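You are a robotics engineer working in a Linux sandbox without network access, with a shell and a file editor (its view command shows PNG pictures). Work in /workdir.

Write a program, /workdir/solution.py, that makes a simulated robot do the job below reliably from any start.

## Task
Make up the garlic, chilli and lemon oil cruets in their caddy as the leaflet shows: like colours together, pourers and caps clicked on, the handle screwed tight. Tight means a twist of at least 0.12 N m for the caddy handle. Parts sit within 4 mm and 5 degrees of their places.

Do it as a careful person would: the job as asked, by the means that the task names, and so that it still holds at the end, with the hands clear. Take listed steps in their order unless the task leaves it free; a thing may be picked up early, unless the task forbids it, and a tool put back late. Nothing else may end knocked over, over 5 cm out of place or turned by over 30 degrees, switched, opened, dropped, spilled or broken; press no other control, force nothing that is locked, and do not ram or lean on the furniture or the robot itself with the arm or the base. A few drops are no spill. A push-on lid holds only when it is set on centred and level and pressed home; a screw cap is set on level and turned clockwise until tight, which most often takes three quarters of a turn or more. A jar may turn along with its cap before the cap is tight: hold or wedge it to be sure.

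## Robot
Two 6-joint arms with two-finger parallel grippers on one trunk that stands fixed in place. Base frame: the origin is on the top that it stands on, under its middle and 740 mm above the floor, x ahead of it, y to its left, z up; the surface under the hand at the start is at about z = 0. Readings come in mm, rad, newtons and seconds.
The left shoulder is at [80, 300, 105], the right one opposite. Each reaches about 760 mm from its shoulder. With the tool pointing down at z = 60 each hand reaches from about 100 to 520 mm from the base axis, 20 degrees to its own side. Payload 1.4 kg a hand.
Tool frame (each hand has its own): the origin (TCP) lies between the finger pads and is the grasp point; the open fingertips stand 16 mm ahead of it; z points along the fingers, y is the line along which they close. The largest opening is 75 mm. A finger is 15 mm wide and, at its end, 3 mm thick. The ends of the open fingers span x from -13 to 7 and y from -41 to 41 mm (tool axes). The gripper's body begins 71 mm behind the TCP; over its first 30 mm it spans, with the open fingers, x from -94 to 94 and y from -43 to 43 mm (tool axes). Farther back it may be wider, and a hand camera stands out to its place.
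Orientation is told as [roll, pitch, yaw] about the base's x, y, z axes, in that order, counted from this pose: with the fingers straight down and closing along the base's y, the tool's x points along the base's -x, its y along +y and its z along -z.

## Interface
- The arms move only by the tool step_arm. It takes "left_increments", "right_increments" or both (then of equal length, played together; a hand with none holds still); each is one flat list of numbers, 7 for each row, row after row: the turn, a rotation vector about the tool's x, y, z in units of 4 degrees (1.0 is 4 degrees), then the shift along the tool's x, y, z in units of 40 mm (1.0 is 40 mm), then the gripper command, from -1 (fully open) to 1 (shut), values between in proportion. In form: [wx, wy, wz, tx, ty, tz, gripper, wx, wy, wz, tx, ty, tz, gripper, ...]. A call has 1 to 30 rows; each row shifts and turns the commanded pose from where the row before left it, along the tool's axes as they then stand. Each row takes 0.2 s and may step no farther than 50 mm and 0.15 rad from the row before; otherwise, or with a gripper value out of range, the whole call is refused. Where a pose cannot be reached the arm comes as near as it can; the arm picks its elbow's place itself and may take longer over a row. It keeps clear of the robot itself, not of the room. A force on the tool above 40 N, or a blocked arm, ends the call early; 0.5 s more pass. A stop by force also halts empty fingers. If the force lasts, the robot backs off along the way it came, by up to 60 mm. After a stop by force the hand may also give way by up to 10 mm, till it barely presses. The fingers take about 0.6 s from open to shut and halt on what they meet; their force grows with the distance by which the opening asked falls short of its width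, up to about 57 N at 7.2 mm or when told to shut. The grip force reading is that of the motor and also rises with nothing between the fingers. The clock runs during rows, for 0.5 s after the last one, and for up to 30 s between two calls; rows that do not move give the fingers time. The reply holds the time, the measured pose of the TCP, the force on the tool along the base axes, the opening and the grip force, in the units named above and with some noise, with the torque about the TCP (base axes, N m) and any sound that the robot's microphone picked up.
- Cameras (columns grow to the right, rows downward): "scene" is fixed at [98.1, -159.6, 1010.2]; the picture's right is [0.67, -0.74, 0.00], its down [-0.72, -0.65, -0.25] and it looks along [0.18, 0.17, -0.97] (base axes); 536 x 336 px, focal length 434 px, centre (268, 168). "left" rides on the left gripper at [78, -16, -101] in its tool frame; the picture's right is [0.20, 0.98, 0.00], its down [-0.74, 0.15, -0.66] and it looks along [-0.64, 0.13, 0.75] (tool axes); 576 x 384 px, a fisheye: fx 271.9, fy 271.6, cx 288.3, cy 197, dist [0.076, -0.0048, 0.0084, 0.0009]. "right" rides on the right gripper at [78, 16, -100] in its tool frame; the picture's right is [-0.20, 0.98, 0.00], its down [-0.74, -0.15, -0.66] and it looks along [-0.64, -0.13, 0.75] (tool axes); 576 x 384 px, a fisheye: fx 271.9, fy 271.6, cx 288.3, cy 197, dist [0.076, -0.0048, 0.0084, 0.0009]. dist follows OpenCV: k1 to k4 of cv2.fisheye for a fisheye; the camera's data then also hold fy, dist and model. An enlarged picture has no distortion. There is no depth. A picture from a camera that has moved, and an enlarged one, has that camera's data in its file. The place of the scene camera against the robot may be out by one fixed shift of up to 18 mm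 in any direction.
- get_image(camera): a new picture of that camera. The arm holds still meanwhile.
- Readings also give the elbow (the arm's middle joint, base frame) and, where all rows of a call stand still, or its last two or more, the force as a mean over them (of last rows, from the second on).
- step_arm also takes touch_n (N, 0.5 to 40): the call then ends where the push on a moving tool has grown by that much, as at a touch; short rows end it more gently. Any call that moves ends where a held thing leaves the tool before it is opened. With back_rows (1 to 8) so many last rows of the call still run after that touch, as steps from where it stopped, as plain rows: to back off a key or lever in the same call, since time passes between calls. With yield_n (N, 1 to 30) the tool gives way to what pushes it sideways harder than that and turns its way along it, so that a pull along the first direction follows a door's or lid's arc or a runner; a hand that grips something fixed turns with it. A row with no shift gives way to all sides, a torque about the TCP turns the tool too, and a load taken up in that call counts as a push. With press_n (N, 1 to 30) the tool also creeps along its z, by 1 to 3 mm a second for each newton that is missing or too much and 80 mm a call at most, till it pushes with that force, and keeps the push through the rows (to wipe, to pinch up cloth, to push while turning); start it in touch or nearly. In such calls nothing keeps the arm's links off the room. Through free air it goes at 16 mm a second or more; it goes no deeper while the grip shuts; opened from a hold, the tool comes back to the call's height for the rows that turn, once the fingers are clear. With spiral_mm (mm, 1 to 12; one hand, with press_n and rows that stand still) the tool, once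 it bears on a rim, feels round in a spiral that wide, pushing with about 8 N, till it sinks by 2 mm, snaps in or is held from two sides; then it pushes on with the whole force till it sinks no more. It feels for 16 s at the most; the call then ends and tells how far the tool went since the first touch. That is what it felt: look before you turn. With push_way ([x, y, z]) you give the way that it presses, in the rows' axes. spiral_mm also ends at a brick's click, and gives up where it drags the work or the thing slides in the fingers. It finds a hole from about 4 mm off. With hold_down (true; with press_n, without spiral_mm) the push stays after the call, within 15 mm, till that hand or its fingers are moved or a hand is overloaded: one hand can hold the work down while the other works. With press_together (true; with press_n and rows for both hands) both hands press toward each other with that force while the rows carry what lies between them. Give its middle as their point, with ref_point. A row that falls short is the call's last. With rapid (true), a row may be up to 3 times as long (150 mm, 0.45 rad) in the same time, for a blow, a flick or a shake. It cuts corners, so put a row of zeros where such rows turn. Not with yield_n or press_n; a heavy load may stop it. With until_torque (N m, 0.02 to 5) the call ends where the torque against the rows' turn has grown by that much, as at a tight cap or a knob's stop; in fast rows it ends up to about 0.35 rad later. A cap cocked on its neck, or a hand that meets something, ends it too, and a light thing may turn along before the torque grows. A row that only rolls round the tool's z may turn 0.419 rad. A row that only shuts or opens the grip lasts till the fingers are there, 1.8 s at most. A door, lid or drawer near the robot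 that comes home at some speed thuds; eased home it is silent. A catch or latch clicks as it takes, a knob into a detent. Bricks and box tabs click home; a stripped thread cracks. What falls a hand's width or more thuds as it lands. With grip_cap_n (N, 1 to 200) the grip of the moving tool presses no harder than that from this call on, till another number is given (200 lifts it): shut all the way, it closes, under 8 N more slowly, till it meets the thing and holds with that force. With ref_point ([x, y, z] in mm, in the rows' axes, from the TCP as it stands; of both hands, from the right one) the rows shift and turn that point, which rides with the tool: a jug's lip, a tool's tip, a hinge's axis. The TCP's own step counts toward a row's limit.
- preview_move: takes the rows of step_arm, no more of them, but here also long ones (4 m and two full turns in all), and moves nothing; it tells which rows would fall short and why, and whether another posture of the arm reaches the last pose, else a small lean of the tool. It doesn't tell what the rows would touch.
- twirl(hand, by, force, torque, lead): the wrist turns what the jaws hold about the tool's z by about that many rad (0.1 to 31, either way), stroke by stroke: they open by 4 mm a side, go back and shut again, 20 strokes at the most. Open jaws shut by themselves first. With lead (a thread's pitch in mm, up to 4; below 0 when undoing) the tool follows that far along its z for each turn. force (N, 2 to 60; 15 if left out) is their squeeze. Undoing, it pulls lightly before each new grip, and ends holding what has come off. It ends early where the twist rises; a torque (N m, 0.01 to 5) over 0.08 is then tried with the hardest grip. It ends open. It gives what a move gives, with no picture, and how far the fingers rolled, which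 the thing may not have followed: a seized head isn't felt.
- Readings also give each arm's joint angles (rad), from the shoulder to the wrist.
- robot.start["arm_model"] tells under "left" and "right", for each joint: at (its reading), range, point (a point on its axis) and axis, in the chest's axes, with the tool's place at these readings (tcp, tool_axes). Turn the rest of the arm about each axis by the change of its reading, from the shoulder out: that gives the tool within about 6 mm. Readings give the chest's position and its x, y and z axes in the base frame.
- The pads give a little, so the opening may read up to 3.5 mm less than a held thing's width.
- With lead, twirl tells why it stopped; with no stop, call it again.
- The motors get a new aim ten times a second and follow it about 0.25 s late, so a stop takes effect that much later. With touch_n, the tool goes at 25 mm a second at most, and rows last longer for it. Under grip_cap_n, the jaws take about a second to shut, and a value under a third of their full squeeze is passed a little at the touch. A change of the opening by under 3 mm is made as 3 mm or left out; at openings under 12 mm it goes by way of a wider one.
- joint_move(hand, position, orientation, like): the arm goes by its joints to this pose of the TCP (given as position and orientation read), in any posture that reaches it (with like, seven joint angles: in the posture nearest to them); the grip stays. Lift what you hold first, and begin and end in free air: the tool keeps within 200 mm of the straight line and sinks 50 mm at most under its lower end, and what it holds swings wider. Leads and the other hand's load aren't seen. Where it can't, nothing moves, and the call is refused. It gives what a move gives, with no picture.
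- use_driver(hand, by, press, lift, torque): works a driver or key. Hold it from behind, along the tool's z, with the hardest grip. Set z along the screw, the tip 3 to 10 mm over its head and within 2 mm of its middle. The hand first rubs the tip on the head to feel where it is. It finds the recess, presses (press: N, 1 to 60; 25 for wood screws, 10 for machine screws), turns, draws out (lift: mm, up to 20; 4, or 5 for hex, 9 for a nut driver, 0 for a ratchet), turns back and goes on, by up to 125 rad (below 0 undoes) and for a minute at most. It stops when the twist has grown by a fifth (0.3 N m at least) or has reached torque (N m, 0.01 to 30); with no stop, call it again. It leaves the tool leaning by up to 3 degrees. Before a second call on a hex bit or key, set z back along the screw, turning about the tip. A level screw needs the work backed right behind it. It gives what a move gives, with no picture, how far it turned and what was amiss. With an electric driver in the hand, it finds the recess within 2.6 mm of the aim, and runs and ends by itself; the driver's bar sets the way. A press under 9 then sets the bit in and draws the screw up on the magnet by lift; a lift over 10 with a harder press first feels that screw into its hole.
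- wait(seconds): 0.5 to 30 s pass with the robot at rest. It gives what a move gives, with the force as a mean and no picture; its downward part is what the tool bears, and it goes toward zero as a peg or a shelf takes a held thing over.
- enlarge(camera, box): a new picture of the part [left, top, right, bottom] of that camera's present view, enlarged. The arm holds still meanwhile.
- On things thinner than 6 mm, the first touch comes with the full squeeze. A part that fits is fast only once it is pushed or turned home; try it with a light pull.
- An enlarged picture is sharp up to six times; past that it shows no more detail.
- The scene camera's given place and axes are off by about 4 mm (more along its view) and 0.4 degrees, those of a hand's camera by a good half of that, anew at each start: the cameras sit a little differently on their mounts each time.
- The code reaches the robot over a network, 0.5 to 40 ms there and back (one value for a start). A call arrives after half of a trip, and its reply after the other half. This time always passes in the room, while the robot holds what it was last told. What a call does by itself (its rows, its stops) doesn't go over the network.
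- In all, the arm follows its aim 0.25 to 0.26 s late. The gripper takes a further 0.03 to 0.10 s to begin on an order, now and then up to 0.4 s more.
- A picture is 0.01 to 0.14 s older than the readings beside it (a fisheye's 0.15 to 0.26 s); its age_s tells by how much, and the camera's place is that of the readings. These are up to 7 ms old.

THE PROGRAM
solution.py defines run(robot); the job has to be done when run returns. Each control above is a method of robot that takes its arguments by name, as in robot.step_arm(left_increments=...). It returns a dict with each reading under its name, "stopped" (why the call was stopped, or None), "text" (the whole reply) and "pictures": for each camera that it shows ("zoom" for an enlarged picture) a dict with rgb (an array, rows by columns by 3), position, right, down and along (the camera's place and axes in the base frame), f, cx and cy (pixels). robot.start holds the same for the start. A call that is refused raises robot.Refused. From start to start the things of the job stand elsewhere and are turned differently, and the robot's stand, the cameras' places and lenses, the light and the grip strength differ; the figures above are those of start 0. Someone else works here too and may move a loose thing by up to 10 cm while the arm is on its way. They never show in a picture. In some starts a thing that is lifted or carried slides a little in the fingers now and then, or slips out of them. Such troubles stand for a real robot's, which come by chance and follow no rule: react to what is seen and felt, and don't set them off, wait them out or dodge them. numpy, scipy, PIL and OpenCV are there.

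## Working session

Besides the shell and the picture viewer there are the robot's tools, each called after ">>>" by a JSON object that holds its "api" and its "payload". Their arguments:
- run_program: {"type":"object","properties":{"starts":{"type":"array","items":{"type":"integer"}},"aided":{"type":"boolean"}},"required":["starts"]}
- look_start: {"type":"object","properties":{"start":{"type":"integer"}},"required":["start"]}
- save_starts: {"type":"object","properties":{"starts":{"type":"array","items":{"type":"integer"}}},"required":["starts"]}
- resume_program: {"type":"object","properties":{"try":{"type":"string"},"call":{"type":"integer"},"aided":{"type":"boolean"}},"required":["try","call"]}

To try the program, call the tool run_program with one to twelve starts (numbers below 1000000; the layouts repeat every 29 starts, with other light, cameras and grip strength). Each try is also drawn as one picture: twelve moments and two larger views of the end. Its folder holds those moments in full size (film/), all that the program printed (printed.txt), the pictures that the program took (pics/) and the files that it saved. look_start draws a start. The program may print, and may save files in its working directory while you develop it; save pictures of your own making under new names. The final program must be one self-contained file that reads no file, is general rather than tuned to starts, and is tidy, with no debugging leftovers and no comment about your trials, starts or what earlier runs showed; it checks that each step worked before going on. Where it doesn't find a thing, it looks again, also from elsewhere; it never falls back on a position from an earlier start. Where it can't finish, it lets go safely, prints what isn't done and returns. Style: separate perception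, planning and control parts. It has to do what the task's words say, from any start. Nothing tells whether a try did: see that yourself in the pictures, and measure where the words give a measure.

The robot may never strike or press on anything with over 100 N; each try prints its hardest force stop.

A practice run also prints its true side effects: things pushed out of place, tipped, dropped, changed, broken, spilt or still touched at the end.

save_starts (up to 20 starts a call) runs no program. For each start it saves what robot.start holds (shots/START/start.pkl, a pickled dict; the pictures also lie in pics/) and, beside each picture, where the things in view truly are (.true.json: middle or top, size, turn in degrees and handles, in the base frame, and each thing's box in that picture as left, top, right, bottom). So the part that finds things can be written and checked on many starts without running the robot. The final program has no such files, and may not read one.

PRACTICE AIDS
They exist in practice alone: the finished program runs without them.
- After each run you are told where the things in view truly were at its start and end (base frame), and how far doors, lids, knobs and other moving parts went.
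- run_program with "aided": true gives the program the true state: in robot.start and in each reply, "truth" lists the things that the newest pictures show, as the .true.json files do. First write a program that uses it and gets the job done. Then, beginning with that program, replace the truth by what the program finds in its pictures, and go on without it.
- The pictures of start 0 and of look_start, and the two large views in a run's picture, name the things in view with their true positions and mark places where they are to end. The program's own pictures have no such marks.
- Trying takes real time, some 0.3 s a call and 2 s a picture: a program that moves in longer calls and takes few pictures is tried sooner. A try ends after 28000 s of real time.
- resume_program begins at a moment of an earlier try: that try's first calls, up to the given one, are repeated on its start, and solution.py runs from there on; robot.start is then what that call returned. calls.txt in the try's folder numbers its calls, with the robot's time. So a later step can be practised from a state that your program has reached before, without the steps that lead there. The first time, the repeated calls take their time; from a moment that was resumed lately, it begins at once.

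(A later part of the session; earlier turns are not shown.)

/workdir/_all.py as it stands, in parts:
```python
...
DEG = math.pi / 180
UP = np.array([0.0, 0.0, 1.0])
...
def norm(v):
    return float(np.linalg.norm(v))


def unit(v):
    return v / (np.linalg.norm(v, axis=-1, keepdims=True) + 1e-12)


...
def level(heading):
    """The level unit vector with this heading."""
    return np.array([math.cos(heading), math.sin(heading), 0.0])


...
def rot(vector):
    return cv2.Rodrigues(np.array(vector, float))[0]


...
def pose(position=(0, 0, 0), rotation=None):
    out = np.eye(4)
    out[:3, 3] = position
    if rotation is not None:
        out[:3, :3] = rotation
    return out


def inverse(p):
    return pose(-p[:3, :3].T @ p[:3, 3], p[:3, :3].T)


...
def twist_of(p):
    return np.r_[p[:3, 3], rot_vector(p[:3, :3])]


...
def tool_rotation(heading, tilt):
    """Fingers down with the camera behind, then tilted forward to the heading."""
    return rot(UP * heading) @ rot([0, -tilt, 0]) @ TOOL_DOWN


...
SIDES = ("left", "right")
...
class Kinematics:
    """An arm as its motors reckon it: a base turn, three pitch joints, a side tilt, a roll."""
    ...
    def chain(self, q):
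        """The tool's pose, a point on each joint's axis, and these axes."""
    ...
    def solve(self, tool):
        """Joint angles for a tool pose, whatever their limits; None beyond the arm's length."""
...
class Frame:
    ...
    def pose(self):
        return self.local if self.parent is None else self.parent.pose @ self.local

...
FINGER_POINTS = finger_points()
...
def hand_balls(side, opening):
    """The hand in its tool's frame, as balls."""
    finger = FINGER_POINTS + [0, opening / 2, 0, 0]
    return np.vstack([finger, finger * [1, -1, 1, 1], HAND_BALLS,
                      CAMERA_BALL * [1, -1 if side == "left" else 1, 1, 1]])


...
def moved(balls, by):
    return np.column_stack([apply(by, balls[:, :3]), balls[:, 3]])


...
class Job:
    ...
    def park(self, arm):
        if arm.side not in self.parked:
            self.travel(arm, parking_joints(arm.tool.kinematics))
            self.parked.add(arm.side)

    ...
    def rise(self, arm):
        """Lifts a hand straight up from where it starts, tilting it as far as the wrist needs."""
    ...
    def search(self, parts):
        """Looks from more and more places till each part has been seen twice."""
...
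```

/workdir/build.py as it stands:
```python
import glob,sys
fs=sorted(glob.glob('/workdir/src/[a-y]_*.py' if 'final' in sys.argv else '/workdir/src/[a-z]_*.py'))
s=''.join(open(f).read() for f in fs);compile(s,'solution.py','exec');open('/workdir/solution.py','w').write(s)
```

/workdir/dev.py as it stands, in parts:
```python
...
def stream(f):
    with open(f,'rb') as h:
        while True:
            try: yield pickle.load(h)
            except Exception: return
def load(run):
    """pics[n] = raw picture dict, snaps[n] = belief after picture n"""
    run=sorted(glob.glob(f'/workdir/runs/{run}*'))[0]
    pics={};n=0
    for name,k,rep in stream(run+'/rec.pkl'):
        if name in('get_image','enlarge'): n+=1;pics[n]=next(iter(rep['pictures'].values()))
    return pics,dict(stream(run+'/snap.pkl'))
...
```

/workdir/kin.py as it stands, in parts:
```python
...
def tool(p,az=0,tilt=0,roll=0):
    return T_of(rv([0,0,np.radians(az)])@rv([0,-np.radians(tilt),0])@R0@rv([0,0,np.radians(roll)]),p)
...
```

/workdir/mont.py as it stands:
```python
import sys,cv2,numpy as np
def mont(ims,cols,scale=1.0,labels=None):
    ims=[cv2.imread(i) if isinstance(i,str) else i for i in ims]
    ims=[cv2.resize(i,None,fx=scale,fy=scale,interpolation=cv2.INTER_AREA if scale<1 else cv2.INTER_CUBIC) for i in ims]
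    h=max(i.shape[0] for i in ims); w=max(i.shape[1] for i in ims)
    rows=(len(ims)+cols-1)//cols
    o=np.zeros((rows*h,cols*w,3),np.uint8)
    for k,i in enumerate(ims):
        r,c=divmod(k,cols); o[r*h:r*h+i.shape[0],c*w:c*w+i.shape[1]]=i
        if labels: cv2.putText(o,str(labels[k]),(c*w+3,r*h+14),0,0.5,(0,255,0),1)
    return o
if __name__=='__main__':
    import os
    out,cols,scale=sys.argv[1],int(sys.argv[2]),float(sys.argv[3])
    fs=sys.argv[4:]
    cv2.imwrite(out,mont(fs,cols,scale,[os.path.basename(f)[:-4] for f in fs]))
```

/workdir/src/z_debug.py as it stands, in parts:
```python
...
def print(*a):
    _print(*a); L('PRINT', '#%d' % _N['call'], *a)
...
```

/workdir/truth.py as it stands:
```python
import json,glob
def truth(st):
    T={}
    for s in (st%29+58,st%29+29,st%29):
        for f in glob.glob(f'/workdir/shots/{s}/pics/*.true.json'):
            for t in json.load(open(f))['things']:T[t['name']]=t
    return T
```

```bash
cd /workdir && cat src/d_eyes.py
```

```text
# ======================================================================
# Perception: following and finding the parts in pictures
# ======================================================================

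SEEN, HIDDEN, MISSING = "seen", "hidden", "missing"
WORK_AREA = np.array([(90.0, -640.0), (480.0, 560.0)])
SCAN_STEP = 3.0
NUDGES = np.array(list(itertools.product((-3, 0, 3), (-3, 0, 3), (0,))))
# Doubts of a guessed pose: of its height (mm), its lean and its heading (degrees).
STANDING, TURNED, SETTLED, FALLEN = (0.3, 0.2, 0), (0.3, 0.2, 20), (2, 3, 10), (6, 12, 12)


class Sighting(namedtuple("Sighting", "fit share rates breadth")):
    """A part's fit, the share of it in sight, its rates, and how widely it was sought."""

    @property
    def merit(self):
        return self.fit.matched - 0.003 * self.fit.surprise

    @property
    def convinces(self):
        """The wider the search, the more of the part has to match."""
        wide = ramp(self.breadth, 1, 4)
        return (self.fit.matched > 0.5 + 0.15 * wide and self.share > 0.15 + 0.15 * wide
                and self.fit.surprise < 25)

    @property
    def identifies(self):
        """Whether it would do for a part that might be anywhere."""
        return self.merit > 0.63 and self.fit.tinted > 0.35 and self.share > 0.5

    @property
    def likeness(self):
        return self.merit * min(1, self.fit.tinted + 0.3) * self.share ** 0.25


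class View:
    """A picture of a hand's camera, held against the belief."""

    def __init__(self, belief, tool, picture):
        self.belief, self.tool, self.picture = belief, tool, picture

    # ---- what should be in sight

    def in_sight(self, points, skip=None):
        """Which points (camera frame) are in the picture and behind no thing but skip."""
        camera = self.tool.camera
        clear = self.picture.holds(self.picture.project(points)) & (points[:, 2] > 10)
        rays, camera_pose = unit(points), camera.pose
        for tool in self.belief.tools.values():
            into = inverse(tool.pose) @ camera_pose
            clear[clear] = ~gripper_hides(tool.opening, into[:3, 3], apply(into, points[clear]))
        for other in self.belief.found_parts():
            if other is skip or other.kind == "tray":
                continue
            middle = apply(inverse(camera_pose), other.middle)
            size = math.hypot(height_of(other.kind), width_of(other.kind)) / 2
            near = clear & (middle @ middle - (rays @ middle) ** 2 < size ** 2)
            if near.any():
                into = inverse(other.pose) @ camera_pose
                clear[near] = ~thing_hides(other.kind, into[:3, 3], apply(into, points[near]), 0.3)
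        return clear

    def outline(self, part, seen_pose):
        """The part's outline that is in sight, and what share of the whole that is."""
        eye = inverse(seen_pose)[:3, 3]
        spacing = np.clip(3 * norm(eye) / self.picture.focal[0],
                          *np.array([0.04, 0.15]) * width_of(part.kind))
        whole = own_outline(part.kind, part.colour, eye, spacing)
        outline = subset(whole, self.in_sight(apply(seen_pose, whole.points), part))
        return outline, outline.trust.sum() / whole.trust.sum()

    def colour_shown(self, part, seen_pose=None):
        """The colour of what is taken for a part; PLAIN if too little of that faces the camera."""
        if part.colour == PLAIN:
            return PLAIN
        if seen_pose is None:
            seen_pose = inverse(self.tool.camera.pose) @ part.pose
        points, normals, areas = coloured_faces(part.kind)
        eye, seen = inverse(seen_pose)[:3, 3], apply(seen_pose, points)
        areas = areas * ((unit(eye - points) * normals).sum(axis=1) > 0.4)
        areas *= self.in_sight(seen, part) & ~thing_hides(part.kind, eye, points, 1.5)
        if areas.sum() < 0.08:
            return PLAIN
        tints = areas @ sample(self.picture.maps(0.7)[0], self.picture.project(seen)[None])[0]
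        vivid = max((RED, YELLOW), key=lambda colour: tints[colour])
        return vivid if tints[vivid] > 0.3 * areas.sum() else WHITE

    # ---- following

    def fit(self, part, search=True):
        """Draws the part's outline onto the picture, near where it is believed to be."""
        seen_pose, rates = self.belief.relation(part, self.tool.camera)
        spread = self.belief.spread(rates)
        outline, share = self.outline(part, seen_pose)
        if share < 0.15 or len(outline.points) < 14:
            return None
        starts, slack, breadth = [seen_pose], SCAN_STEP + 2, 0.0
        if search:
            starts, slack, breadth = likely_starts(self.picture, seen_pose, outline, spread)
        sightings = [self.fit_from(part, seen_pose, spread, start, slack) for start in starts]
        sightings = [Sighting(*each, rates, breadth) for each in sightings if each]
        return max(sightings, key=lambda each: each.merit, default=None)

    def fit_from(self, part, seen_pose, spread, start, slack):
        """The fit that a search from the pose start ends in, and the share of it in sight."""
        for _ in range(3):
            outline, share = self.outline(part, start)
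            if share < 0.15 or len(outline.points) < 14:
                return None
            fit = fit_outline(self.picture, seen_pose, outline, spread, start, slack)
            moved = apply(fit.pose, outline.points) - apply(start, outline.points)
            if np.abs(moved).max() < 1.5:
                break
            start, slack = fit.pose, 1.5
        return fit, share

    def follow(self, part):
        """Corrects the belief by the part's look; tells whether it was seen, hidden or missing."""
        sighting = self.fit(part)
        if sighting is None:
            return HIDDEN
        if sighting.merit < 0.7 and part.kind != "tray":
            before = self.belief.covariance.copy()
            self.doubt(part)
            wider = self.fit(part)
            if wider and wider.convinces and (wider.merit > sighting.merit + 0.1
                                              or not sighting.convinces):
                sighting = wider
            else:
                self.belief.covariance = before
        if not sighting.convinces:
            return MISSING if sighting.share > 0.4 and sighting.merit < 0.5 else HIDDEN
        self.belief.learn(sighting.rates, sighting.fit.information, sighting.fit.pull)
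        return SEEN

    def doubt(self, part):
        """Allows that the part has been nudged, or has slid in the fingers."""
        if part.seated:
            self.doubt(part.parent)
        elif part.held:
            pinch = self.belief.tools[part.parent.side].pose @ pose(UP * 8)
            self.belief.loosen(part, (4, 0.2, 4), (0.5, 6, 0.5), pinch)
        elif part.parent is not None:
            self.belief.loosen(part, (1.5, 1.5, 3), (2, 2, 0))
        elif part.kind in ("infuser", "handle") and part.upright:
            self.belief.loosen(part, (4, 4, 0.5), (3, 3, 0))
        elif part.upright:
            self.belief.loosen(part, (5, 5, 0), (0, 0, 4))
        else:
            self.belief.loosen(part, (5, 5, 1), (1, 1, 4), pose(part.middle))

    def follow_fingers(self):
        """Corrects the camera's mount by the look of the fingers."""
        seen_pose, rates = self.belief.relation(self.tool, self.tool.camera)
        spread, outline = self.belief.spread(rates), finger_outline(self.tool.opening)
        starts, slack, _ = likely_starts(self.picture, seen_pose, outline, spread)
        fit = fit_outline(self.picture, seen_pose, outline, spread, starts[0], slack)
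        if fit.matched > 0.7 and fit.surprise < 25:
            self.belief.learn(rates, fit.information, fit.pull)
            return True
        return False

    # ---- finding

    def spots(self, around, radius):
        """A grid of points of the table within radius of a place."""
        low = np.maximum(around[:2] - radius, WORK_AREA[0] - 60)
        high = np.minimum(around[:2] + radius, WORK_AREA[1] + [0, 60])
        x, y = np.meshgrid(*(np.arange(a, b, SCAN_STEP) for a, b in zip(low, high)))
        spots = np.column_stack([x.ravel(), y.ravel(), np.zeros(x.size)])
        return spots[np.hypot(*(spots - around)[:, :2].T) < radius]

    def promising(self, kind, colour, rest, spots):
        """Which shifts of the pose rest put a thing's coloured piece on its colour."""
        lathe, to_camera = SHAPES[kind][0], inverse(self.tool.camera.pose)
        radius, height = 0.85 * lathe.profile[:, 0].max(), np.median(lathe.profile[:, 1])
        probes = np.array([radius * level(k * math.pi / 4) + UP * height for k in range(8)])
        points = apply(to_camera @ rest, probes) + (spots @ to_camera[:3, :3].T)[:, None]
        uv = self.picture.project(points)
        inside = (self.picture.holds(uv) & (points[..., 2] > 10)).sum(axis=1) >= 5
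        if colour == PLAIN or not inside.any():
            return inside
        tints = self.picture.maps(1.4)[0]
        values = np.concatenate([sample(tints, chunk)[..., colour]
                                 for chunk in np.array_split(uv[inside], 1 + len(uv) // 30000)])
        inside[inside] = np.sort(values, axis=1)[:, -4:].mean(axis=1) > 0.4
        return inside

    def scan(self, kind, colour, rest, spots, pieces=None):
        """The best few matches of a thing in the pose rest, shifted to each spot: (score, pose)."""
        spots = spots[self.promising(kind, colour, rest, spots)]
        to_camera, scores = inverse(self.tool.camera.pose), np.zeros(len(spots))
        tiles = np.floor(spots[:, :2] / 60) @ [1000, 1]
        for tile in np.unique(tiles):
            chosen = tiles == tile
            middle = spots[chosen].mean(axis=0)
            seen_pose = to_camera @ shifted(rest, middle)
            outline = own_outline(kind, colour, inverse(seen_pose)[:3, 3], 2.5, pieces)
            outline = subset(outline, slice(None, None, 1 + len(outline.points) // 70))
            scores[chosen] = shift_scores(self.picture, seen_pose, outline,
                                          (spots[chosen] - middle) @ to_camera[:3, :3].T, SCAN_STEP)
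        best = []
        while len(best) < 4 and len(scores) and scores.max() > 0.2:
            spot = spots[scores.argmax()]
            best.append((scores.max(), shifted(rest, spot)))
            scores[np.linalg.norm(spots - spot, axis=1) < 12] = 0
        return best

    def caddy_guesses(self, spots):
        """Poses of the caddy: a vivid ring is found first, then the turn about that ring."""
        to_camera, guesses = inverse(self.tool.camera.pose), []
        for colour in (RED, YELLOW):
            for _, ring in self.scan("ring", colour, pose(UP * CADDY_FLOOR), spots)[:2]:
                for turn in np.arange(0, 360, 6) * DEG:
                    guess = ring @ pose(rotation=rot(UP * turn)) @ pose(-ring_place(colour))
                    seen_pose = to_camera @ guess
                    outline = joined([lathe_outline(lathe, inverse(seen_pose)[:3, 3], 8)
                                      for lathe in SHAPES["caddy"][2:]])
                    scores = shift_scores(self.picture, seen_pose, outline,
                                          NUDGES @ to_camera[:3, :3].T, 5)
                    guesses.append((scores.max(), shifted(guess, NUDGES[scores.argmax()])))
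        return guesses

    def heads(self, part, spots):
        """The best few places for the head of a fallen part, whichever way it points."""
        kind, matches, heads = part.kind, [], []
        for heading, lean in directions(36, not part.disturbed):
            rest = leaning_pose(kind, np.zeros(3), heading, lean)
            rest = shifted(rest, apply(rest, head_of(kind)) * [-1, -1, 0])
            matches += self.scan(kind, part.colour, rest, spots, pieces=1)
        eye = self.tool.camera.pose[:3, 3]
        for _, guess in sorted(matches, key=lambda match: -match[0]):
            ray = unit(apply(guess, head_of(kind)) - eye)
            if all(norm(ray - other) > 0.04 for other in heads) and self.is_open(part, guess):
                heads.append(ray)
        return heads[:4]

    def fallen_guesses(self, part, spots):
        """Poses of a fallen part: its head is found first, then the way it points from there."""
        guesses = []
        for ray in self.heads(part, spots):
            ways = directions(80 + int(height_of(part.kind) ** 2 / 40), not part.disturbed)
            matches = [self.pointing(part, ray, heading, lean) for heading, lean in ways]
            kept = []
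            for score, guess in sorted(matches, key=lambda match: -match[0]):
                if len(kept) < 6 and all(guess[:3, 2] @ other[:3, 2] < 0.96 for _, other in kept):
                    kept.append((score, guess))
            guesses += kept
        return guesses

    def pointing(self, part, ray, heading, lean):
        """How well a part matches that points this way, with its head on a ray: (score, pose)."""
        camera, kind = self.tool.camera.pose, part.kind
        guess = leaning_pose(kind, UP * TRAY_FLOOR / 2, heading, lean)
        to_head = apply(guess, head_of(kind)) - camera[:3, 3]
        seen_pose = inverse(camera) @ shifted(guess, ray * to_head[2] / ray[2] - to_head)
        outline = own_outline(kind, part.colour, inverse(seen_pose)[:3, 3], 2 + height_of(kind) / 30)
        outline = subset(outline._replace(trust=0 * outline.trust + 1), outline.outward.any(axis=1))
        scores = shift_scores(self.picture, seen_pose, outline, NUDGES, 2.5)
        return scores.max(), camera @ shifted(seen_pose, NUDGES[scores.argmax()])

    def is_open(self, part, guess):
        """Whether what is seen at the head of a part in this pose is not the head of another."""
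        eye = self.tool.camera.pose[:3, 3]
        far = eye + unit(apply(guess, head_of(part.kind)) - eye) * 2000
        for other in self.belief.found_parts():
            if other.kind in HANDLING and other.colour == part.colour != PLAIN:
                into = inverse(other.pose)
                if lathe_hides(SHAPES[other.kind][0], apply(into, eye), apply(into, [far]), 0)[0]:
                    return False
        return True

    def has_room(self, part, guess):
        """Whether a part could be there without running into a thing that has been found."""
        things = Obstacles()
        things.add(pose(), 55, 0, 1000)
        for other in self.belief.found_parts():
            if other.kind in ("caddy", *HANDLING):
                things.add_part(other)
        core = np.array([(*apply(guess, UP * z), 0.3 * radius) for radius, foot, top in BULK[part.kind]
                         for z in np.linspace(foot, top, 5)[1:-1]])
        return things.gaps(core).min() > 0

    def suppose(self, part, guess, doubt):
        """Takes a part to be about in this pose, with a doubt of its height, lean and heading."""
        self.belief.put(part, None, guess)
        height, lean, heading = doubt
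        self.belief.loosen(part, (60, 60, height), (lean, lean, heading), pose(part.middle))

    def try_out(self, part, guess, doubt):
        """The sighting of a part that is about in this pose; the belief stays as it is."""
        before = part.parent, part.local, self.belief.covariance.copy()
        self.suppose(part, guess, doubt)
        sighting = self.fit(part, search=False)
        part.parent, part.local, self.belief.covariance = before
        return sighting

    def adopt(self, part, guess, doubt):
        """Takes a part to be about in this pose, and corrects that by its look."""
        self.suppose(part, guess, doubt)
        sighting = self.fit(part, search=False)
        self.belief.learn(sighting.rates, sighting.fit.information, sighting.fit.pull)

    def guesses(self, part, around, radius):
        """Likely poses of a part, each with its doubt, in groups from the likeliest on."""
        def best(matches, count):
            ranked = [guess for _, guess in sorted(matches, key=lambda match: -match[0])]
            return [guess for guess in ranked
                    if self.has_room(part, guess) and self.is_open(part, guess)][:count]

        spots, last = self.spots(around, radius), part.pose
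        if part.kind == "caddy":
            yield [(last, TURNED)] * part.known
            yield [(guess, TURNED) for guess in best(self.caddy_guesses(spots), 5)]
            return
        yield [(last, SETTLED), (end_for_end(part.kind, last), SETTLED)] * part.known
        spots[:, 2] = TRAY_FLOOR / 2 if part.disturbed else TRAY_FLOOR
        yield [(guess, SETTLED if part.disturbed else STANDING)
               for guess in best(self.scan(part.kind, part.colour, pose(), spots), 5)]
        if part.disturbed and self.belief.seat_of(part)[0].located:
            seat, entry = self.belief.seat_pose(part), HANDLING[part.kind].entry
            if norm((seat[:3, 3] - around)[:2]) < 40:
                yield [(shifted(seat, UP * rise), SETTLED) for rise in (0, 4, min(entry, 12))]
        if part.disturbed or part.kind == "cap":
            spots[:, 2] = 0
            yield [(guess, FALLEN if part.disturbed else SETTLED)
                   for guess in best(self.fallen_guesses(part, spots), 24)]

    def best_guess(self, part, around, radius):
        """The likeliest pose of a part within radius of a place: (likeness, pose, doubt) or None.

        A pose counts for less the farther off it is, and if the part would have to be
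        propped up in it.
        """
        best = None
        for group in self.guesses(part, around, radius):
            for guess, doubt in group:
                sighting = self.try_out(part, guess, doubt)
                if not (sighting and sighting.identifies
                        and self.colour_shown(part, sighting.fit.pose) == part.colour):
                    continue
                where = self.tool.camera.pose @ sighting.fit.pose
                off = norm((apply(where, UP * height_of(part.kind) / 2) - around)[:2])
                likeness = (sighting.likeness - 0.03 * (doubt is FALLEN)
                            - 0.06 * math.sin(2 * lean_of(where)) ** 2
                            - 0.1 * (off / max(radius, 150)) ** 2)
                if best is None or likeness > best[0]:
                    best = likeness, guess, doubt
            if best and best[0] > 0.82:
                break
        return best

    def find(self, part, around, radius):
        """Looks for a part within radius of a place; tells whether it is found now."""
        best = self.best_guess(part, around, radius)
        if best:
            self.adopt(part, *best[1:])
            part.found = True
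        return part.found

    def reconsider(self, part):
        """Takes a loose part to lie otherwise, if that matches much better; tells whether so."""
        as_is, before = self.try_out(part, part.pose, SETTLED), part.pose
        part.found = False
        best = self.best_guess(part, part.middle, 15 + height_of(part.kind) / 2)
        part.found = True
        if not best or as_is and best[0] < as_is.likeness + 0.05:
            return False
        self.adopt(part, *best[1:])
        return steps_in(before, spun_like(before, part.pose), 6, 15 * DEG) > 1
```

```bash
cd /workdir && cat t18.py; echo ------; cat t2.py; echo -----; cat t14.py; echo ----; cat dev.py; cat lg.sh; ls runs
```

```text
exec(open('dev.py').read())
import re
for run in sorted(glob.glob('runs/0[012]*')):
    if not os.path.exists(run+'/rec.pkl') if (os:=__import__('os')) else 0: continue
    best=[]; bl=[]
    for i,(n,k,r) in enumerate(stream(run+'/rec.pkl')):
        if i==0: K={s:Kinematics(r,s) for s in SIDES}; continue
        if n!='step_arm': continue
        side='left' if 'left_increments' in k else 'right'; T=read_pose(r,side)
        hb=moved(hand_balls(side,r[side+'_width']),T); d=np.hypot(*(hb[:,:2]-K[side].base[:2]).T)-hb[:,3]; j=d.argmin()
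        m=[l for l in r['text'].split('\n') if 'out of reach' in l]
        row=(round(d[j]),round(hb[j,2]),i,side[0])
        if m: bl.append((*row,np.degrees(r[side+'_joint angles']).round().astype(int).tolist(),re.sub('.*\(row \d+: ','',m[0])[:70]))
        else: best.append(row)
    print(run,'nearest ok',sorted(best)[:2],'blocked',len(bl))
    for b in bl[:1]+bl[len(bl)//2:][:1]*(len(bl)>2): print('     ',b)
------
from dev import *
def fake(st,flip=0):
    S=pickle.load(open(f'shots/{st}/start.pkl','rb'));B=Belief(S);T=truth(st)
    for p in B.parts.values():
        n=TN.get(p.name)
        if n not in T or p.kind=='tray': continue
        t=T[n];c=np.array(t['centre'])
        if p.kind=='caddy':W=pose(c*[1,1,0],rot(UP*(t['yaw']+90)*DEG))
        elif t['tilt']>45:W=lying_pose('cap',c*[1,1,0]+UP*(4 if c[2]>10 else 0),(t['yaw']+flip)*DEG)
        else:W=pose([*c[:2],4])
        B.put(p,None,W);p.known=p.found=True
    B.place_trays()
    return B
def park(B,side):
    t=B.tools[side];t.set_reading(t.kinematics.chain(parking_joints(t.kinematics))[0])
def tilt(g): return np.degrees(np.arctan2(g[2,0]*-1,-g[2,2]))
if __name__=='__main__':
  for st in eval(sys.argv[1]):
    B=fake(st,float(sys.argv[2]) if len(sys.argv)>2 else 0);PL=Planner(B);out=[];t0=time.time()
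    for s in SIDES:park(B,s)
    for k in('cruet','infuser','pourer','cap','handle'):
        for c in (COLOURS if k!='handle' else [PLAIN]):
          p=B.part(k,c);sup,loc=B.seat_of(p)
          if len(sys.argv)>3 and p.upright: B.put(p,sup,loc);continue
          for n in range(4):
            pk=PL.next_pick(p)
            if pk is None: out.append(p.name+' NONE');break
            t=B.tools[pk.side];room=Room(B,pk.side);q=room.joints(shifted(p.pose@pk.grasp,UP*pk.rise))[0];pa=room.path(q,pk.opening)
            t.set_reading(shifted(p.pose@pk.grasp,UP*30));B.put(p,t,inverse(pk.grasp));room=Room(B,pk.side)
            pl=PL.placing(room,p,pk.grasp,pk.rests);q=room.joints(pl.way[-1])[0];pb=room.path(q,HANDLING[k].width)
            s='%s%s:%s%.0f/%.0f%s%s'%(p.name[0],k[:2],pk.side[0],tilt(pk.grasp),pk.cost,'X' if pa is None else '','Y' if pb is None else '')
            if k=='handle': s+=' str%s'%np.degrees(PL.stroke(Room(B,pk.side,[p]),pl.way[0],B.caddy.middle)).round()
            park(B,pk.side)
            if pk.rests is None: out.append(s);break
            e=pl.way[0]@inverse(pk.grasp);out.append(s+'>%s l%.0f'%(e[:2,3].round(),np.degrees(lean_of(e))))
            B.put(p,None,pose([*e[:2,3],B.floor_heights(e[None,:3,3])[0]]) if lean_of(e)<.5 else e)
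          B.put(p,sup,loc)
    print(st,'%.0fs'%(time.time()-t0),' '.join(out),flush=True)
-----
# offline: plan the recovery of a fallen part.  t14.py layouts kind lean(s) [n random places]
exec(open('t2.py').read().split("\nif __"+"name__")[0])
def chain_of(B,PL,p):
    out=[];k=p.kind
    for n in range(5):
        t0=time.time();pk=PL.next_pick(p)
        if pk is None: out.append('NONE');break
        t=B.tools[pk.side];room=Room(B,pk.side);q=room.joints(shifted(p.pose@pk.grasp,UP*pk.rise))[0];pa=room.path(q,pk.opening)
        t.set_reading(shifted(p.pose@pk.grasp,UP*30));B.put(p,t,inverse(pk.grasp));room=Room(B,pk.side)
        pl=PL.placing(room,p,pk.grasp,pk.width,pk.rests);q=room.joints(pl.way[-1])[0];pb=room.path(q,pk.width)
        s='%s%.0f/w%.0f/c%.0f%s%s%s(%.0fs)'%(pk.side[0],tilt(pk.grasp),pk.width,pk.cost,'' if pk.gap else 'T','X' if pa is None else '','Y' if pb is None else '',time.time()-t0)
        park(B,pk.side)
        if pk.rests is None: out.append(s);break
        e=pl.way[0]@inverse(pk.grasp);out.append(s+'>l%.0f'%(np.degrees(lean_of(e))))
        B.put(p,None,e);B.let_go(p)
    return ' '.join(out)
if __name__=='__main__':
  kind=sys.argv[2];rng=np.random.default_rng(int(sys.argv[5]) if len(sys.argv)>5 else 0)
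  for st in eval(sys.argv[1]):
   for rep in range(int(sys.argv[4])):
    B=fake(st);PL=Planner(B)
    for s in SIDES:park(B,s)
    c=YELLOW if kind=='cap' else PLAIN if kind=='handle' else int(rng.integers(1,4));p=B.part(kind,c)
    for q in Job.parts_of(type('J',(),{'belief':B}),*Job.ORDER):
        if q is p: break
        B.put(q,*B.seat_of(q))
    home=p.middle*[1,1,0];lean=float(sys.argv[3]);stay=kind=='cap' and not p.upright and lean==90
    p.found=False;things=Obstacles();[things.add_part(o) for o in B.found_parts()];p.found=True
    for _ in range(500):
        u=home+(0 if stay else 1)*np.r_[rng.normal(0,45,2),0];u[2]=B.floor_heights(u[None])[0];h=rng.uniform(0,6.28)
        W=lying_pose(kind,u,h) if lean==90 else leaning_pose(kind,u,h,lean*DEG)
        bl=part_balls(kind,W)
        if things.gaps(bl).min()>0.5: break
    B.put(p,None,W)
    print(st,p.name,u.round(),'h%.0f'%(h/DEG),'gap %.0f:'%things.gaps(bl).min(),chain_of(B,PL,p),flush=True)
----
import glob,pickle,time,sys
exec(compile(''.join(open(f).read() for f in sorted(glob.glob('/workdir/src/[a-y]_*.py'))),'/workdir/_all.py','exec'))
open('/workdir/_all.py','w').write(''.join(open(f).read() for f in sorted(glob.glob('/workdir/src/[a-y]_*.py'))))
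from truth import truth
from mont import mont
np.set_printoptions(precision=2,suppress=True,linewidth=200)
TN={'white cruet':'garlic oil cruet','red cruet':'chilli oil cruet','yellow cruet':'lemon oil cruet','white infuser':'garlic infuser','red infuser':'chilli infuser','yellow infuser':'lemon infuser','caddy':'cruet caddy','handle':'caddy handle','tray':'pourer tray',**{c+' pourer':c+' pourer' for c in('white','red','yellow')},**{c+' cap':c+' spout cap' for c in('white','red','yellow')}}
def overlay(view,rgb,parts=None,k=1.5,gain=1.4):
    im=cv2.resize(np.clip(rgb[...,::-1]*gain,0,255).astype(np.uint8),None,fx=k,fy=k,interpolation=cv2.INTER_CUBIC)
    for p in parts or view.belief.found_parts():
        sp=inverse(view.tool.camera.pose)@p.pose;o,_=view.outline(p,sp)
        for u in (view.picture.project(apply(sp,o.points))+.5)*k: cv2.circle(im,tuple(np.round(u*4-2).astype(int)),3,(0,255,0),-1,shift=2)
    return im[::-1,::-1].copy()
def stream(f):
    with open(f,'rb') as h:
        while True:
            try: yield pickle.load(h)
            except Exception: return
def load(run):
    """pics[n] = raw picture dict, snaps[n] = belief after picture n"""
    run=sorted(glob.glob(f'/workdir/runs/{run}*'))[0]
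    pics={};n=0
    for name,k,rep in stream(run+'/rec.pkl'):
        if name in('get_image','enlarge'): n+=1;pics[n]=next(iter(rep['pictures'].values()))
    return pics,dict(stream(run+'/snap.pkl'))
class _U(pickle.Unpickler):
    def persistent_load(s, n): return None if n == 'robot' else globals()[n]
    def find_class(s, m, n):
        return globals()[n] if n in globals() and isinstance(globals()[n], type) and not m.startswith(('numpy','builtins','collections')) else super().find_class(m, n)
def job_at(run, call):
    return _U(open(sorted(glob.glob(f'/workdir/runs/{run}*'))[0] + f'/state_{call}.pkl', 'rb')).load()
#!/bin/bash
# lg.sh run 'from pattern' lines [grep filter]
f=$(ls -d runs/$1* | head -1)/log.txt
sed -n "/$2/,\$p" $f | grep -E "${4:-.}" | sed -E "s/\{'camera': '([lr])[a-z]*', 'box': /\1 /; s/, / /g; s/ +/ /g" | cut -c1-${W:-170} | head -$3
002_start1
004_start0
005_start4
006_start21
006_start4
007_start4
010_start1
011_start1
012_start1
013_start1
014_start1
015_start1
016_start1
017_start1
018_start1
019_start1
020_start1
021_start1
022_start1
023_start2
023_start22
023_start30
023_start5
024_start2
024_start22
024_start28
024_start30
024_start5
024_start9
025_start3
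025_start6
026_start3
026_start6
```

```bash
cd /workdir && grep -l preview_move *.py runs/*/log.txt runs/*/calls.txt 2>/dev/null | head; python3 - <<'E'
exec(open('dev.py').read())
n=0
for i,(nm,k,r) in enumerate(stream('runs/026_start6/rec.pkl')):
    if i and 'out of reach' in r.get('text',''):
        print(i,[ (a,b) for a,b in r.items() if 'reach' in a or a=='stopped']); print([l for l in r['text'].split('\n') if 'reach' in l]); n+=1
        if n>1:break
E
cat rig.py | head -40
```

```text
runs/005_start4/calls.txt
243 [('stopped', None), ('left hand out of reach, approached as far as the arm can', "row 1 (row 1: the arm would meet the robot's body; short by 9.0 mm and 0.0 rad)")]
["left hand out of reach, approached as far as the arm can: row 1 (row 1: the arm would meet the robot's body; short by 9.0 mm and 0.0 rad)"]
244 [('stopped', None), ('left hand out of reach, approached as far as the arm can', "row 1 (row 1: the arm would meet the robot's body; short by 9.0 mm and 0.0 rad)")]
["left hand out of reach, approached as far as the arm can: row 1 (row 1: the arm would meet the robot's body; short by 9.0 mm and 0.0 rad)"]
import pickle,time,numpy as np
from kin import *
np.set_printoptions(precision=3,suppress=True,linewidth=200)
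class Rig:
    def __init__(s,robot):
        s.r=robot;s.last=robot.start;s.log=[]
        s.ch={h:Chain(robot.start,h) for h in('left','right')}
        s.cmd={h:read_pose(robot.start,h) for h in('left','right')}
        s.grip={h:-1. for h in('left','right')}
        s.start=robot.start
    def q(s,h): return np.array(s.last[h+'_joint angles'])[J]
    def pose(s,h): return read_pose(s.last,h)
    def go(s,h,*Ts,step=30,rot=0.1,settle=1,**k):
        P=[s.cmd[h]]
        for T in Ts:
            a=P[-1];w=logm(a[:3,:3].T@T[:3,:3]);d=T[:3,3]-a[:3,3]
            n=max(1,int(np.ceil(max(np.linalg.norm(d)/step,np.linalg.norm(w)/rot))))
            P+=[T_of(a[:3,:3]@rv(w*i/n),a[:3,3]+d*i/n) for i in range(1,n+1)]
        q,e=s.ch[h].ik(P[-1],s.q(h))
        if e>1: print('UNREACH',h,P[-1][:3,3],e,q)
        P+=[P[-1]]*settle
        while len(P)>1:
            s.last=s.r.step_arm(**{h+'_increments':rows_between(P[:31],s.grip[h])},**k)
            P=P[30:]
            if s.last['stopped']: print('STOP',s.last['stopped']);break
        s.cmd[h]=Ts[-1] if Ts else s.cmd[h]
        M=s.pose(h)
        print(h,'t',s.last['t'],'cmd',s.cmd[h][:3,3],'err',M[:3,3]-s.cmd[h][:3,3],np.degrees(logm(M[:3,:3]@s.cmd[h][:3,:3].T)).round(1),'F',s.last[h+'_ft_force'],'w',s.last[h+'_width'])
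        s.log.append(dict(kind='move',h=h,cmd=s.cmd[h],read={a:b for a,b in s.last.items() if a!='pictures'}))
    def pic(s,cam,box=None,tag=''):
        r=s.r.get_image(camera=cam) if box is None else s.r.enlarge(camera=cam,box=box)
        p=list(r['pictures'].values())[0]
        s.log.append(dict(kind='pic',cam=cam,box=box,pic=p,tag=tag,grip=dict(s.grip),read={a:b for a,b in s.last.items() if a!='pictures'}))
        return p
    def save(s):
        pickle.dump(dict(start=s.start,log=s.log),open('log.pkl','wb'))
def az_of(h,p):
    return np.degrees(np.arctan2(p[1]-(300 if h=='left' else -300),p[0]-60))
```

View /workdir/start0/pics/000_scene.png

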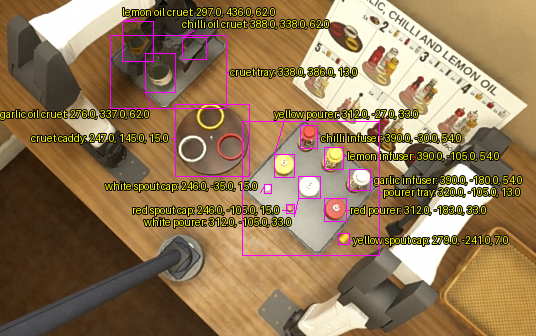

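```bash
cd /workdir && rm -f exp.py && echo '{}' > cfg.json && cat > exp.py <<'E'
def run(robot):
    job = Job(robot); out = []
    for arm in job.arms.values(): job.rise(arm)
    for arm in job.arms.values(): job.park(arm)
    rng = np.random.default_rng(1)
    for side in SIDES:
        arm = job.arms[side]; K = arm.tool.kinematics; n = 0
        while n < 220:
            az = rng.uniform(-1.7, 0.6) * np.sign(K.base[1])
            place = K.base * [1, 1, 0] + rng.uniform(40, 230) * level(az) + UP * rng.uniform(10, 200)
            R = rot(level(az) * rng.uniform(-.7, .7)) @ tool_rotation(az, rng.uniform(-40, 60) * DEG) @ rot(UP * rng.uniform(-2.1, 2.1))
            q = K.solve(pose(place, R))
            if q is None or (q < K.limits[:, 0] + .03).any() or (q > K.limits[:, 1] - .03).any(): continue
            n += 1; a = arm.tool.read_joints
            sh = 1 - (1 - np.linspace(0, 1, 31)) ** 1.5
            Q = [a + s * (q - a) for s in sh]; P = [K.chain(x)[0] for x in Q]; rows = []
            for u, v in zip(P[:-1], P[1:]):
                t = twist_of(inverse(u) @ v); rows += [*t[3:] / (4 * DEG), *t[:3] / 40, -1]
            try: rep = robot._r.preview_move(**{side + '_increments': [round(float(x), 5) for x in rows]})
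            except robot.Refused as e: rep = {'text': 'REFUSED ' + str(e)}
            out.append((side, Q, {k: v for k, v in rep.items() if k != 'pictures'}))
    pickle.dump(out, open('map.pkl', 'wb'))
E
python3 build.py
```

```text
(no output)
```

>>> {"api": "run_program", "payload": {"starts": [3], "aided": true}}

```text
start 3: the program ran to its end; ended at 21 s after 444 calls; force stops 0; side effects: none; picture: runs/027_start3/film.png
truly, at the start (base frame, mm): cruet caddy middle [336.0, 141.0, 15.0], turned -76.0 degrees; garlic oil cruet middle [258.0, 337.0, 62.0], turned -90.0 degrees; garlic infuser middle [390.0, -180.0, 54.0], turned -90.0 degrees; chilli oil cruet middle [370.0, 337.0, 62.0], turned -90.0 degrees; chilli infuser middle [390.0, -30.0, 54.0], turned -90.0 degrees; lemon oil cruet middle [280.0, 435.0, 62.0], turned -90.0 degrees; lemon infuser middle [390.0, -105.0, 54.0], turned -90.0 degrees; white pourer middle [312.0, -105.0, 33.0], turned -90.0 degrees; white spout cap middle [246.0, -35.0, 15.0], turned -90.0 degrees; red pourer middle [312.0, -183.0, 33.0], turned -90.0 degrees; red spout cap middle [246.0, -105.0, 15.0], turned -90.0 degrees; yellow pourer middle [312.0, -27.0, 33.0], turned -90.0 degrees; yellow spout cap middle [223.0, -180.0, 12.0], turned -144.0 degrees; caddy handle middle [385.0, 435.0, 114.0], turned -90.0 degrees; cruet tray middle [320.0, 385.0, 13.0], turned -90.0 degrees; leaflet middle [583.0, -192.0, 133.0], turned -93.0 degrees
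truly, at the end (base frame, mm): cruet caddy middle [336.0, 141.0, 15.0], turned -76.0 degrees; garlic oil cruet middle [258.0, 337.0, 62.0], turned -90.0 degrees; garlic infuser middle [390.0, -180.0, 54.0], turned -90.0 degrees; chilli oil cruet middle [370.0, 337.0, 62.0], turned -90.0 degrees; chilli infuser middle [390.0, -30.0, 54.0], turned -90.0 degrees; lemon oil cruet middle [280.0, 435.0, 62.0], turned -90.0 degrees; lemon infuser middle [390.0, -105.0, 54.0], turned -90.0 degrees; white pourer middle [312.0, -105.0, 33.0], turned -90.0 degrees; white spout cap middle [246.0, -35.0, 15.0], turned -90.0 degrees; red pourer middle [312.0, -183.0, 33.0], turned -90.0 degrees; red spout cap middle [246.0, -105.0, 15.0], turned -90.0 degrees; yellow pourer middle [312.0, -27.0, 33.0], turned -90.0 degrees; yellow spout cap middle [223.0, -180.0, 12.0], turned -144.0 degrees; caddy handle middle [385.0, 435.0, 114.0], turned -90.0 degrees; cruet tray middle [320.0, 385.0, 13.0], turned -90.0 degrees; dishcloth middle [114.0, -603.0, 13.0], its own corners [[255.0, -570.0, 1.0], [194.0, -715.0, 1.0], [-2.0, -598.0, 1.0], [50.0, -442.0, 1.0]], 41% lying open
calls 4 pics 0 cpu 4
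```

```bash
cd /workdir && cat > t19.py <<'E'
exec(open('dev.py').read())
import re,collections
M=pickle.load(open('runs/027_start3/map.pkl','rb'))
print(M[0][2].keys())
seen=collections.Counter()
for s,Q,r in M:
    t=re.sub(r'[-\d.]+','#',r['text'])[:200]
    if not seen[t]: print(r['text'][:500]);print()
    seen[t]+=1
    if len(seen)>6: break
E
python3 t19.py
```

```text
dict_keys(['stopped', 'text', 'every row is in reach', 'truth'])
every row is in reach

left hand would fall short: row 22, 23, 24, 26 (row 22: the arm would meet the robot's body; short by 5.0 mm and 0.017 rad; no clear posture reaches the last pose from here; it does with the tool turned by [-0.017, 0.436, -0.279] rad about the base axes)

left hand would fall short: row 28, 29, 30 (row 28: the arm would meet the robot's body; short by 4.0 mm and 0.035 rad; no clear posture reaches the last pose from here; it does with the tool turned by [0.209, 0.017, -0.157] rad about the base axes)

left hand would fall short: row 25, 26, 27, 28 (row 25: the arm would meet the robot's body; short by 4.0 mm and 0.017 rad; no clear posture reaches the last pose from here)

left hand would fall short: row 23, 24, 25, 26, 27, 28, 29 (row 23: the arm would meet the robot's body; short by 3.0 mm and 0.017 rad; no clear posture reaches the last pose from here)

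left hand would fall short: row 19, 20, 21, 22, 23, 24, 25, 26, 27, 28, 29 (row 19: the arm would meet the robot's body; short by 8.0 mm and 0.017 rad; no clear posture reaches the last pose from here)

left hand would fall short: row 24, 25, 26, 27, 28, 29 (row 24: the arm would meet the robot's body; short by 4.0 mm and 0.035 rad; no clear posture reaches the last pose from here)
```

```bash
cd /workdir && cat > t19.py <<'E'
exec(open('dev.py').read())
import re,collections
M=pickle.load(open('runs/027_start3/map.pkl','rb'))
S=pickle.load(open('shots/3/start.pkl','rb'));K={s:Kinematics(S,s) for s in SIDES}
print(K['left'].base)
why=collections.Counter();bad=[];ok=[]
for s,Q,r in M:
    m=re.search(r'\(row (\d+): ([^;]*);',r['text'])
    why[m[2] if m else r['text'][:30]]+=1
    n=int(m[1]) if m else 31
    ok+=[(s,q) for q in Q[max(0,n-6):n]]
    if m and 'body' in m[2]: bad.append((s,Q[n],Q[n-1]))
print(why)
def feats(s,q):
    T,pts,_=K[s].chain(q);hb=moved(hand_balls(s,75),T)
    d=np.hypot(*(hb[:,:2]-K[s].base[:2]).T)-hb[:,3];j=d.argmin()
    a,b=pts[1],pts[2];u=unit(b-a);t=np.clip((hb[:,:3]-a)@u,0,264);du=np.linalg.norm(hb[:,:3]-a-t[:,None]*u,axis=1)-hb[:,3];k=du.argmin()
    a,b=pts[2],pts[3];u=unit(b-a);tf=np.clip((hb[:,:3]-a)@u,0,200);df=np.linalg.norm(hb[:,:3]-a-tf[:,None]*u,axis=1)-hb[:,3];l=df.argmin()
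    dp=(np.hypot(*hb[:,:2].T)-hb[:,3]).min()
    return d[j],hb[j,2],j,du[k],t[k],k,df[l],dp
if __name__=='__main__':
    print(len(hand_balls('left',75)),len(FINGER_POINTS))
    for s,q,q0 in bad[:70]:
        print(s[0],np.degrees(q).round().astype(int),np.array(feats(s,q)).round().astype(int))
E
python3 t19.py
```

```text
[ 60.  300.  105.2]
Counter({'every row is in reach': 268, "the arm would meet the robot's body": 172})
234 98
l [-64 -33 132  86  48 -52] [ 11 181 233  26  63 233  48 309]
l [  56  -43  141   79   49 -109] [ 53 152 214  45   0 195  53 129]
l [-29  -4 130  85  70 -26] [ 34 216 233  23 108 233  49 297]
l [-51 -16 132  84  68 -84] [ 63 153 195  48   0 139  49 350]
l [-35 -55 132  82  73 -21] [  4 234 230  19 104 233  51 263]
l [ 64 -23 135  76  78 -29] [ 19 193 233  29  78 233  56 126]
l [108 -16 139  74 105 -57] [ 66 132 195  52   0 175  57  94]
l [ 41 -69 136  82  65 -46] [-22 287 228  35  68 233  51 194]
l [101  -9 117  65 114 -10] [ 94 209 233  89  87 233  63  14]
l [ 74 -15 135  71 106  90] [ 94 119  95  75   0  95  59  75]
l [ 93 -44 133  80  94 -44] [ 32 181 220  43   0 139  53 132]
l [ 70 -14 137  67  98  50] [ 85 115  97  66   0  97  62 124]
l [ 70 -26 138  84 124  39] [ 27 163 233  29  52 233  50 168]
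l [-48   2 133  75  80 -13] [ 44 189 233  20  86 233  56 343]
l [ 69 -39 130  79  92  -3] [-14 214 233  26 100 233  54 136]
l [ 65 -47 142  74  98 100] [ 47 150 207  41   0  73  58  98]
l [ 40 -50 140  68  87  49] [ 50 152 225  47   0  97  62 163]
l [ 44 -63 150  69 139  83] [ 20 228 228  41   0 225  60 197]
l [ 93 -37 131  82  90 -46] [ 42 187 220  45   0 121  51 116]
l [ 81 -35 137  81 107  97] [ 51 151  91  45   0  49  52 116]
l [ 68 -43 133  71  83  -6] [-11 193 233  26  75 233  60 122]
l [-55 -57 142  77  47 -73] [ 23 259 228  35   0 233  55 301]
l [ 44  -8 135  82  74 -95] [ 55  54 101  47   0 149  51 181]
l [ -7 -48 126  86  88  31] [ 27 209 225  45   0   3  48 200]
l [-21 -58 131  84  75 -62] [  5 303 228  41   0 121  49 262]
l [ 88 -55 142  73 115 -35] [ 35 150 220  39   3 195  58 177]
l [ 81 -41 135  65  98 -16] [  8 182 233  33  58 233  64 112]
l [-60 -17 137  78  71  33] [ 56 135  97  43  11  81  54 326]
l [-14 -79 172  34  84  88] [ 33 160 228  37   0 228  81 255]
l [106 -31 146  77 133  64] [ 49  96 233  38   0 233  55 134]
l [-19 -23 133  80  85  24] [ 57 225 232  45   0  23  53 245]
l [101   9 117  82 115  68] [137  75   3 116  62  97  51  11]
l [ 43 -36 136  85 113  51] [ 37 181 225  52   7  40  49 195]
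l [-43 -49 141  67  59  -6] [  5 183 232  21  66 233  62 255]
l [  9 -48 139  76  93 -64] [ 37 160 220  42   0 163  56 259]
l [ 40  -9 134  75  98   6] [ 29 191 233  24  80 233  57 214]
l [ 65 -53 145  63 100 -44] [ 52 248 228  44   0 220  65 170]
l [  8 -53 133  78  97   5] [-11 224 231  24  94 233  54 260]
l [ 46 -20 135  74 103 -14] [ 16 201 233  26  87 233  57 203]
l [ 52   9 133  69  96  -6] [ 55 164 233  26  67 233  61 174]
l [-45 -26 148  76  37   9] [ 36 212 232  44   4 225  56 251]
l [ 43 -34 137  78  79   8] [ 16 215 232  36  96 233  55 179]
l [-34 -33 140  79  61 -70] [ 40 153 220  42  26 220  53 304]
l [ 77 -10 135  78 114  43] [ 73 154 233  65  39 233  54 124]
l [-66 -48 136  81  63 -44] [ 19 175 233  31  66 233  52 289]
l [ 50 -41 131  84 102   8] [ -8 232 232  25 107 233  50 202]
l [ 35 -25 135  85  69 -55] [ 45 178 220  46   0 128  48 180]
l [  5 -50 151  71  40  22] [ 41 197 230  43   0 225  59 160]
l [ 69  14 131  75 108  69] [ 70  35   3  73   0  67  56 107]
l [ 59  -3 130  75  81 -32] [ 63 188 233  50  79 233  56 123]
l [ 83 -35 137  64 105 -18] [ 22 179 233  37  57 233  64 111]
l [ 25 -27 142  74  99  99] [ 56 122  89  39   0  73  57 178]
l [-33 -13 131  78  83 -10] [ 20 211 233  23  98 233  54 313]
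l [-40 -17 137  78  70 -43] [ 38 175 233  38  61 233  54 317]
l [ 83 -33 144  79 125  49] [ 38 154 232  36  17 233  53 165]
l [ 25 -39 132  75 110   2] [-20 199 233  22  83 233  56 265]
l [-38 -17 130  80  67 -20] [ 12 213 233  23  98 233  53 312]
l [ 98 -28 145  78 129  62] [ 47 147 225  42   0 233  54 149]
l [-12 -54 137  78  82 -29] [ 24 181 233  27  84 233  54 277]
l [-88 -65 151  69  48  55] [ 16 227 228  44   0 207  60 310]
l [ 20 -23 132  82  84 -67] [ 59 161 195  48   0 121  52 234]
l [-40 -19 142  61  70 -40] [ 48 129 233  38  12 233  66 351]
l [ 67 -70 146  68 119  44] [  4 251 228  43   0 233  62 200]
l [ 96 -41 151  55  94 -80] [ 77 101 214  58   0 214  70  95]
l [ 83 -10 136  76 112  44] [ 80 147 233  71  32 233  56 111]
l [ -5 -50 135  80  68 -39] [ 18 181 233  32  72 233  53 251]
l [-22 -48 145  70  54   7] [ 23 190 231  40   0 225  60 218]
l [ 31 -46 138  78 104  45] [ 36 165 225  45   0  41  55 190]
l [ -5 -31 145  70  62   2] [ 18 183 232  27  78 233  60 233]
l [-38 -30 138  76  79  10] [ 25 208 232  39  90 233  56 258]
```

```bash
cd /workdir && cat > t20.py <<'E'
exec(open('t19.py').read().split("\nif __"+"name__")[0])
FB=np.array([feats(s,q) for s,q,_ in bad]);FO=np.array([feats(s,q) for s,q in ok])
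QB=np.degrees([q for s,q,_ in bad]);QO=np.degrees([q for s,q in ok])
m=FB[:,7]>40
print('pole',np.sort(FB[~m,7]).round())
o=np.argsort(-FB[:,3]);
for i in o[:26]:
    if m[i]: print(bad[i][0][0],QB[i].round().astype(int),FB[i].round().astype(int))
print('ok du pct',np.percentile(FO[:,3],[0,1,5,10,25,50]).round())
print('elbow+pitch bad',np.percentile((QB[:,2]+QB[:,3])[m],[0,1,5,25,50,100]).round())
print('elbow bad',np.percentile((QB[:,2])[m],[0,1,5,25,50,100]).round())
E
python3 t20.py
```

```text
[ 60.  300.  105.2]
Counter({'every row is in reach': 268, "the arm would meet the robot's body": 172})
pole [ 5. 11. 14. 28. 32.]
l [ 86  14 122  82 110  93] [106  43   3 104   3  53  51  59]
r [100 -35 153  45 120  81] [ 98  78 220  83   0 220  76  81]
r [ 46   0 129  75  78  24] [ 89  52 101  80   0 151  57 151]
l [ 74 -15 135  71 106  90] [ 94 119  95  75   0  95  59  75]
l [ 69  14 131  75 108  69] [ 70  35   3  73   0  67  56 107]
l [ 83 -10 136  76 112  44] [ 80 147 233  71  32 233  56 111]
r [ 94   5 127  79  97 -33] [ 80  62   3  70 106 233  54  50]
r [ 67 -37 152  52  82 -97] [ 85  94 207  67   0 207  72 120]
l [ 70 -14 137  67  98  50] [ 85 115  97  66   0  97  62 124]
l [ 77 -10 135  78 114  43] [ 73 154 233  65  39 233  54 124]
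r [ 67  -6 134  73  90 -64] [ 79  46   3  65   0  67  58 146]
l [ 73  -5 132  76  83 -51] [ 75  56 101  64   0 151  56 121]
l [ 96 -41 151  55  94 -80] [ 77 101 214  58   0 214  70  95]
r [-70 -20 148  58  66  54] [ 73  99 220  56   0 220  68 362]
r [ 93 -48 157  27 120  14] [ 68  69 233  56   0 232  84  78]
r [ 78 -24 137  74 112  83] [ 71 128 195  56   0 179  57 114]
r [ 51 -67 161  31 126  27] [ 52 208 228  54   0 232  82 205]
r [ 70 -26 136  80 109 105] [ 64 147 187  53   0 161  53  83]
l [108 -16 139  74 105 -57] [ 66 132 195  52   0 175  57  94]
l [ 43 -36 136  85 113  51] [ 37 181 225  52   7  40  49 195]
l [ 59  -3 130  75  81 -32] [ 63 188 233  50  79 233  56 123]
ok du pct [24. 29. 36. 41. 52. 71.]
elbow+pitch bad [181. 184. 193. 204. 211. 228.]
elbow bad [122. 127. 128. 133. 136. 172.]
```

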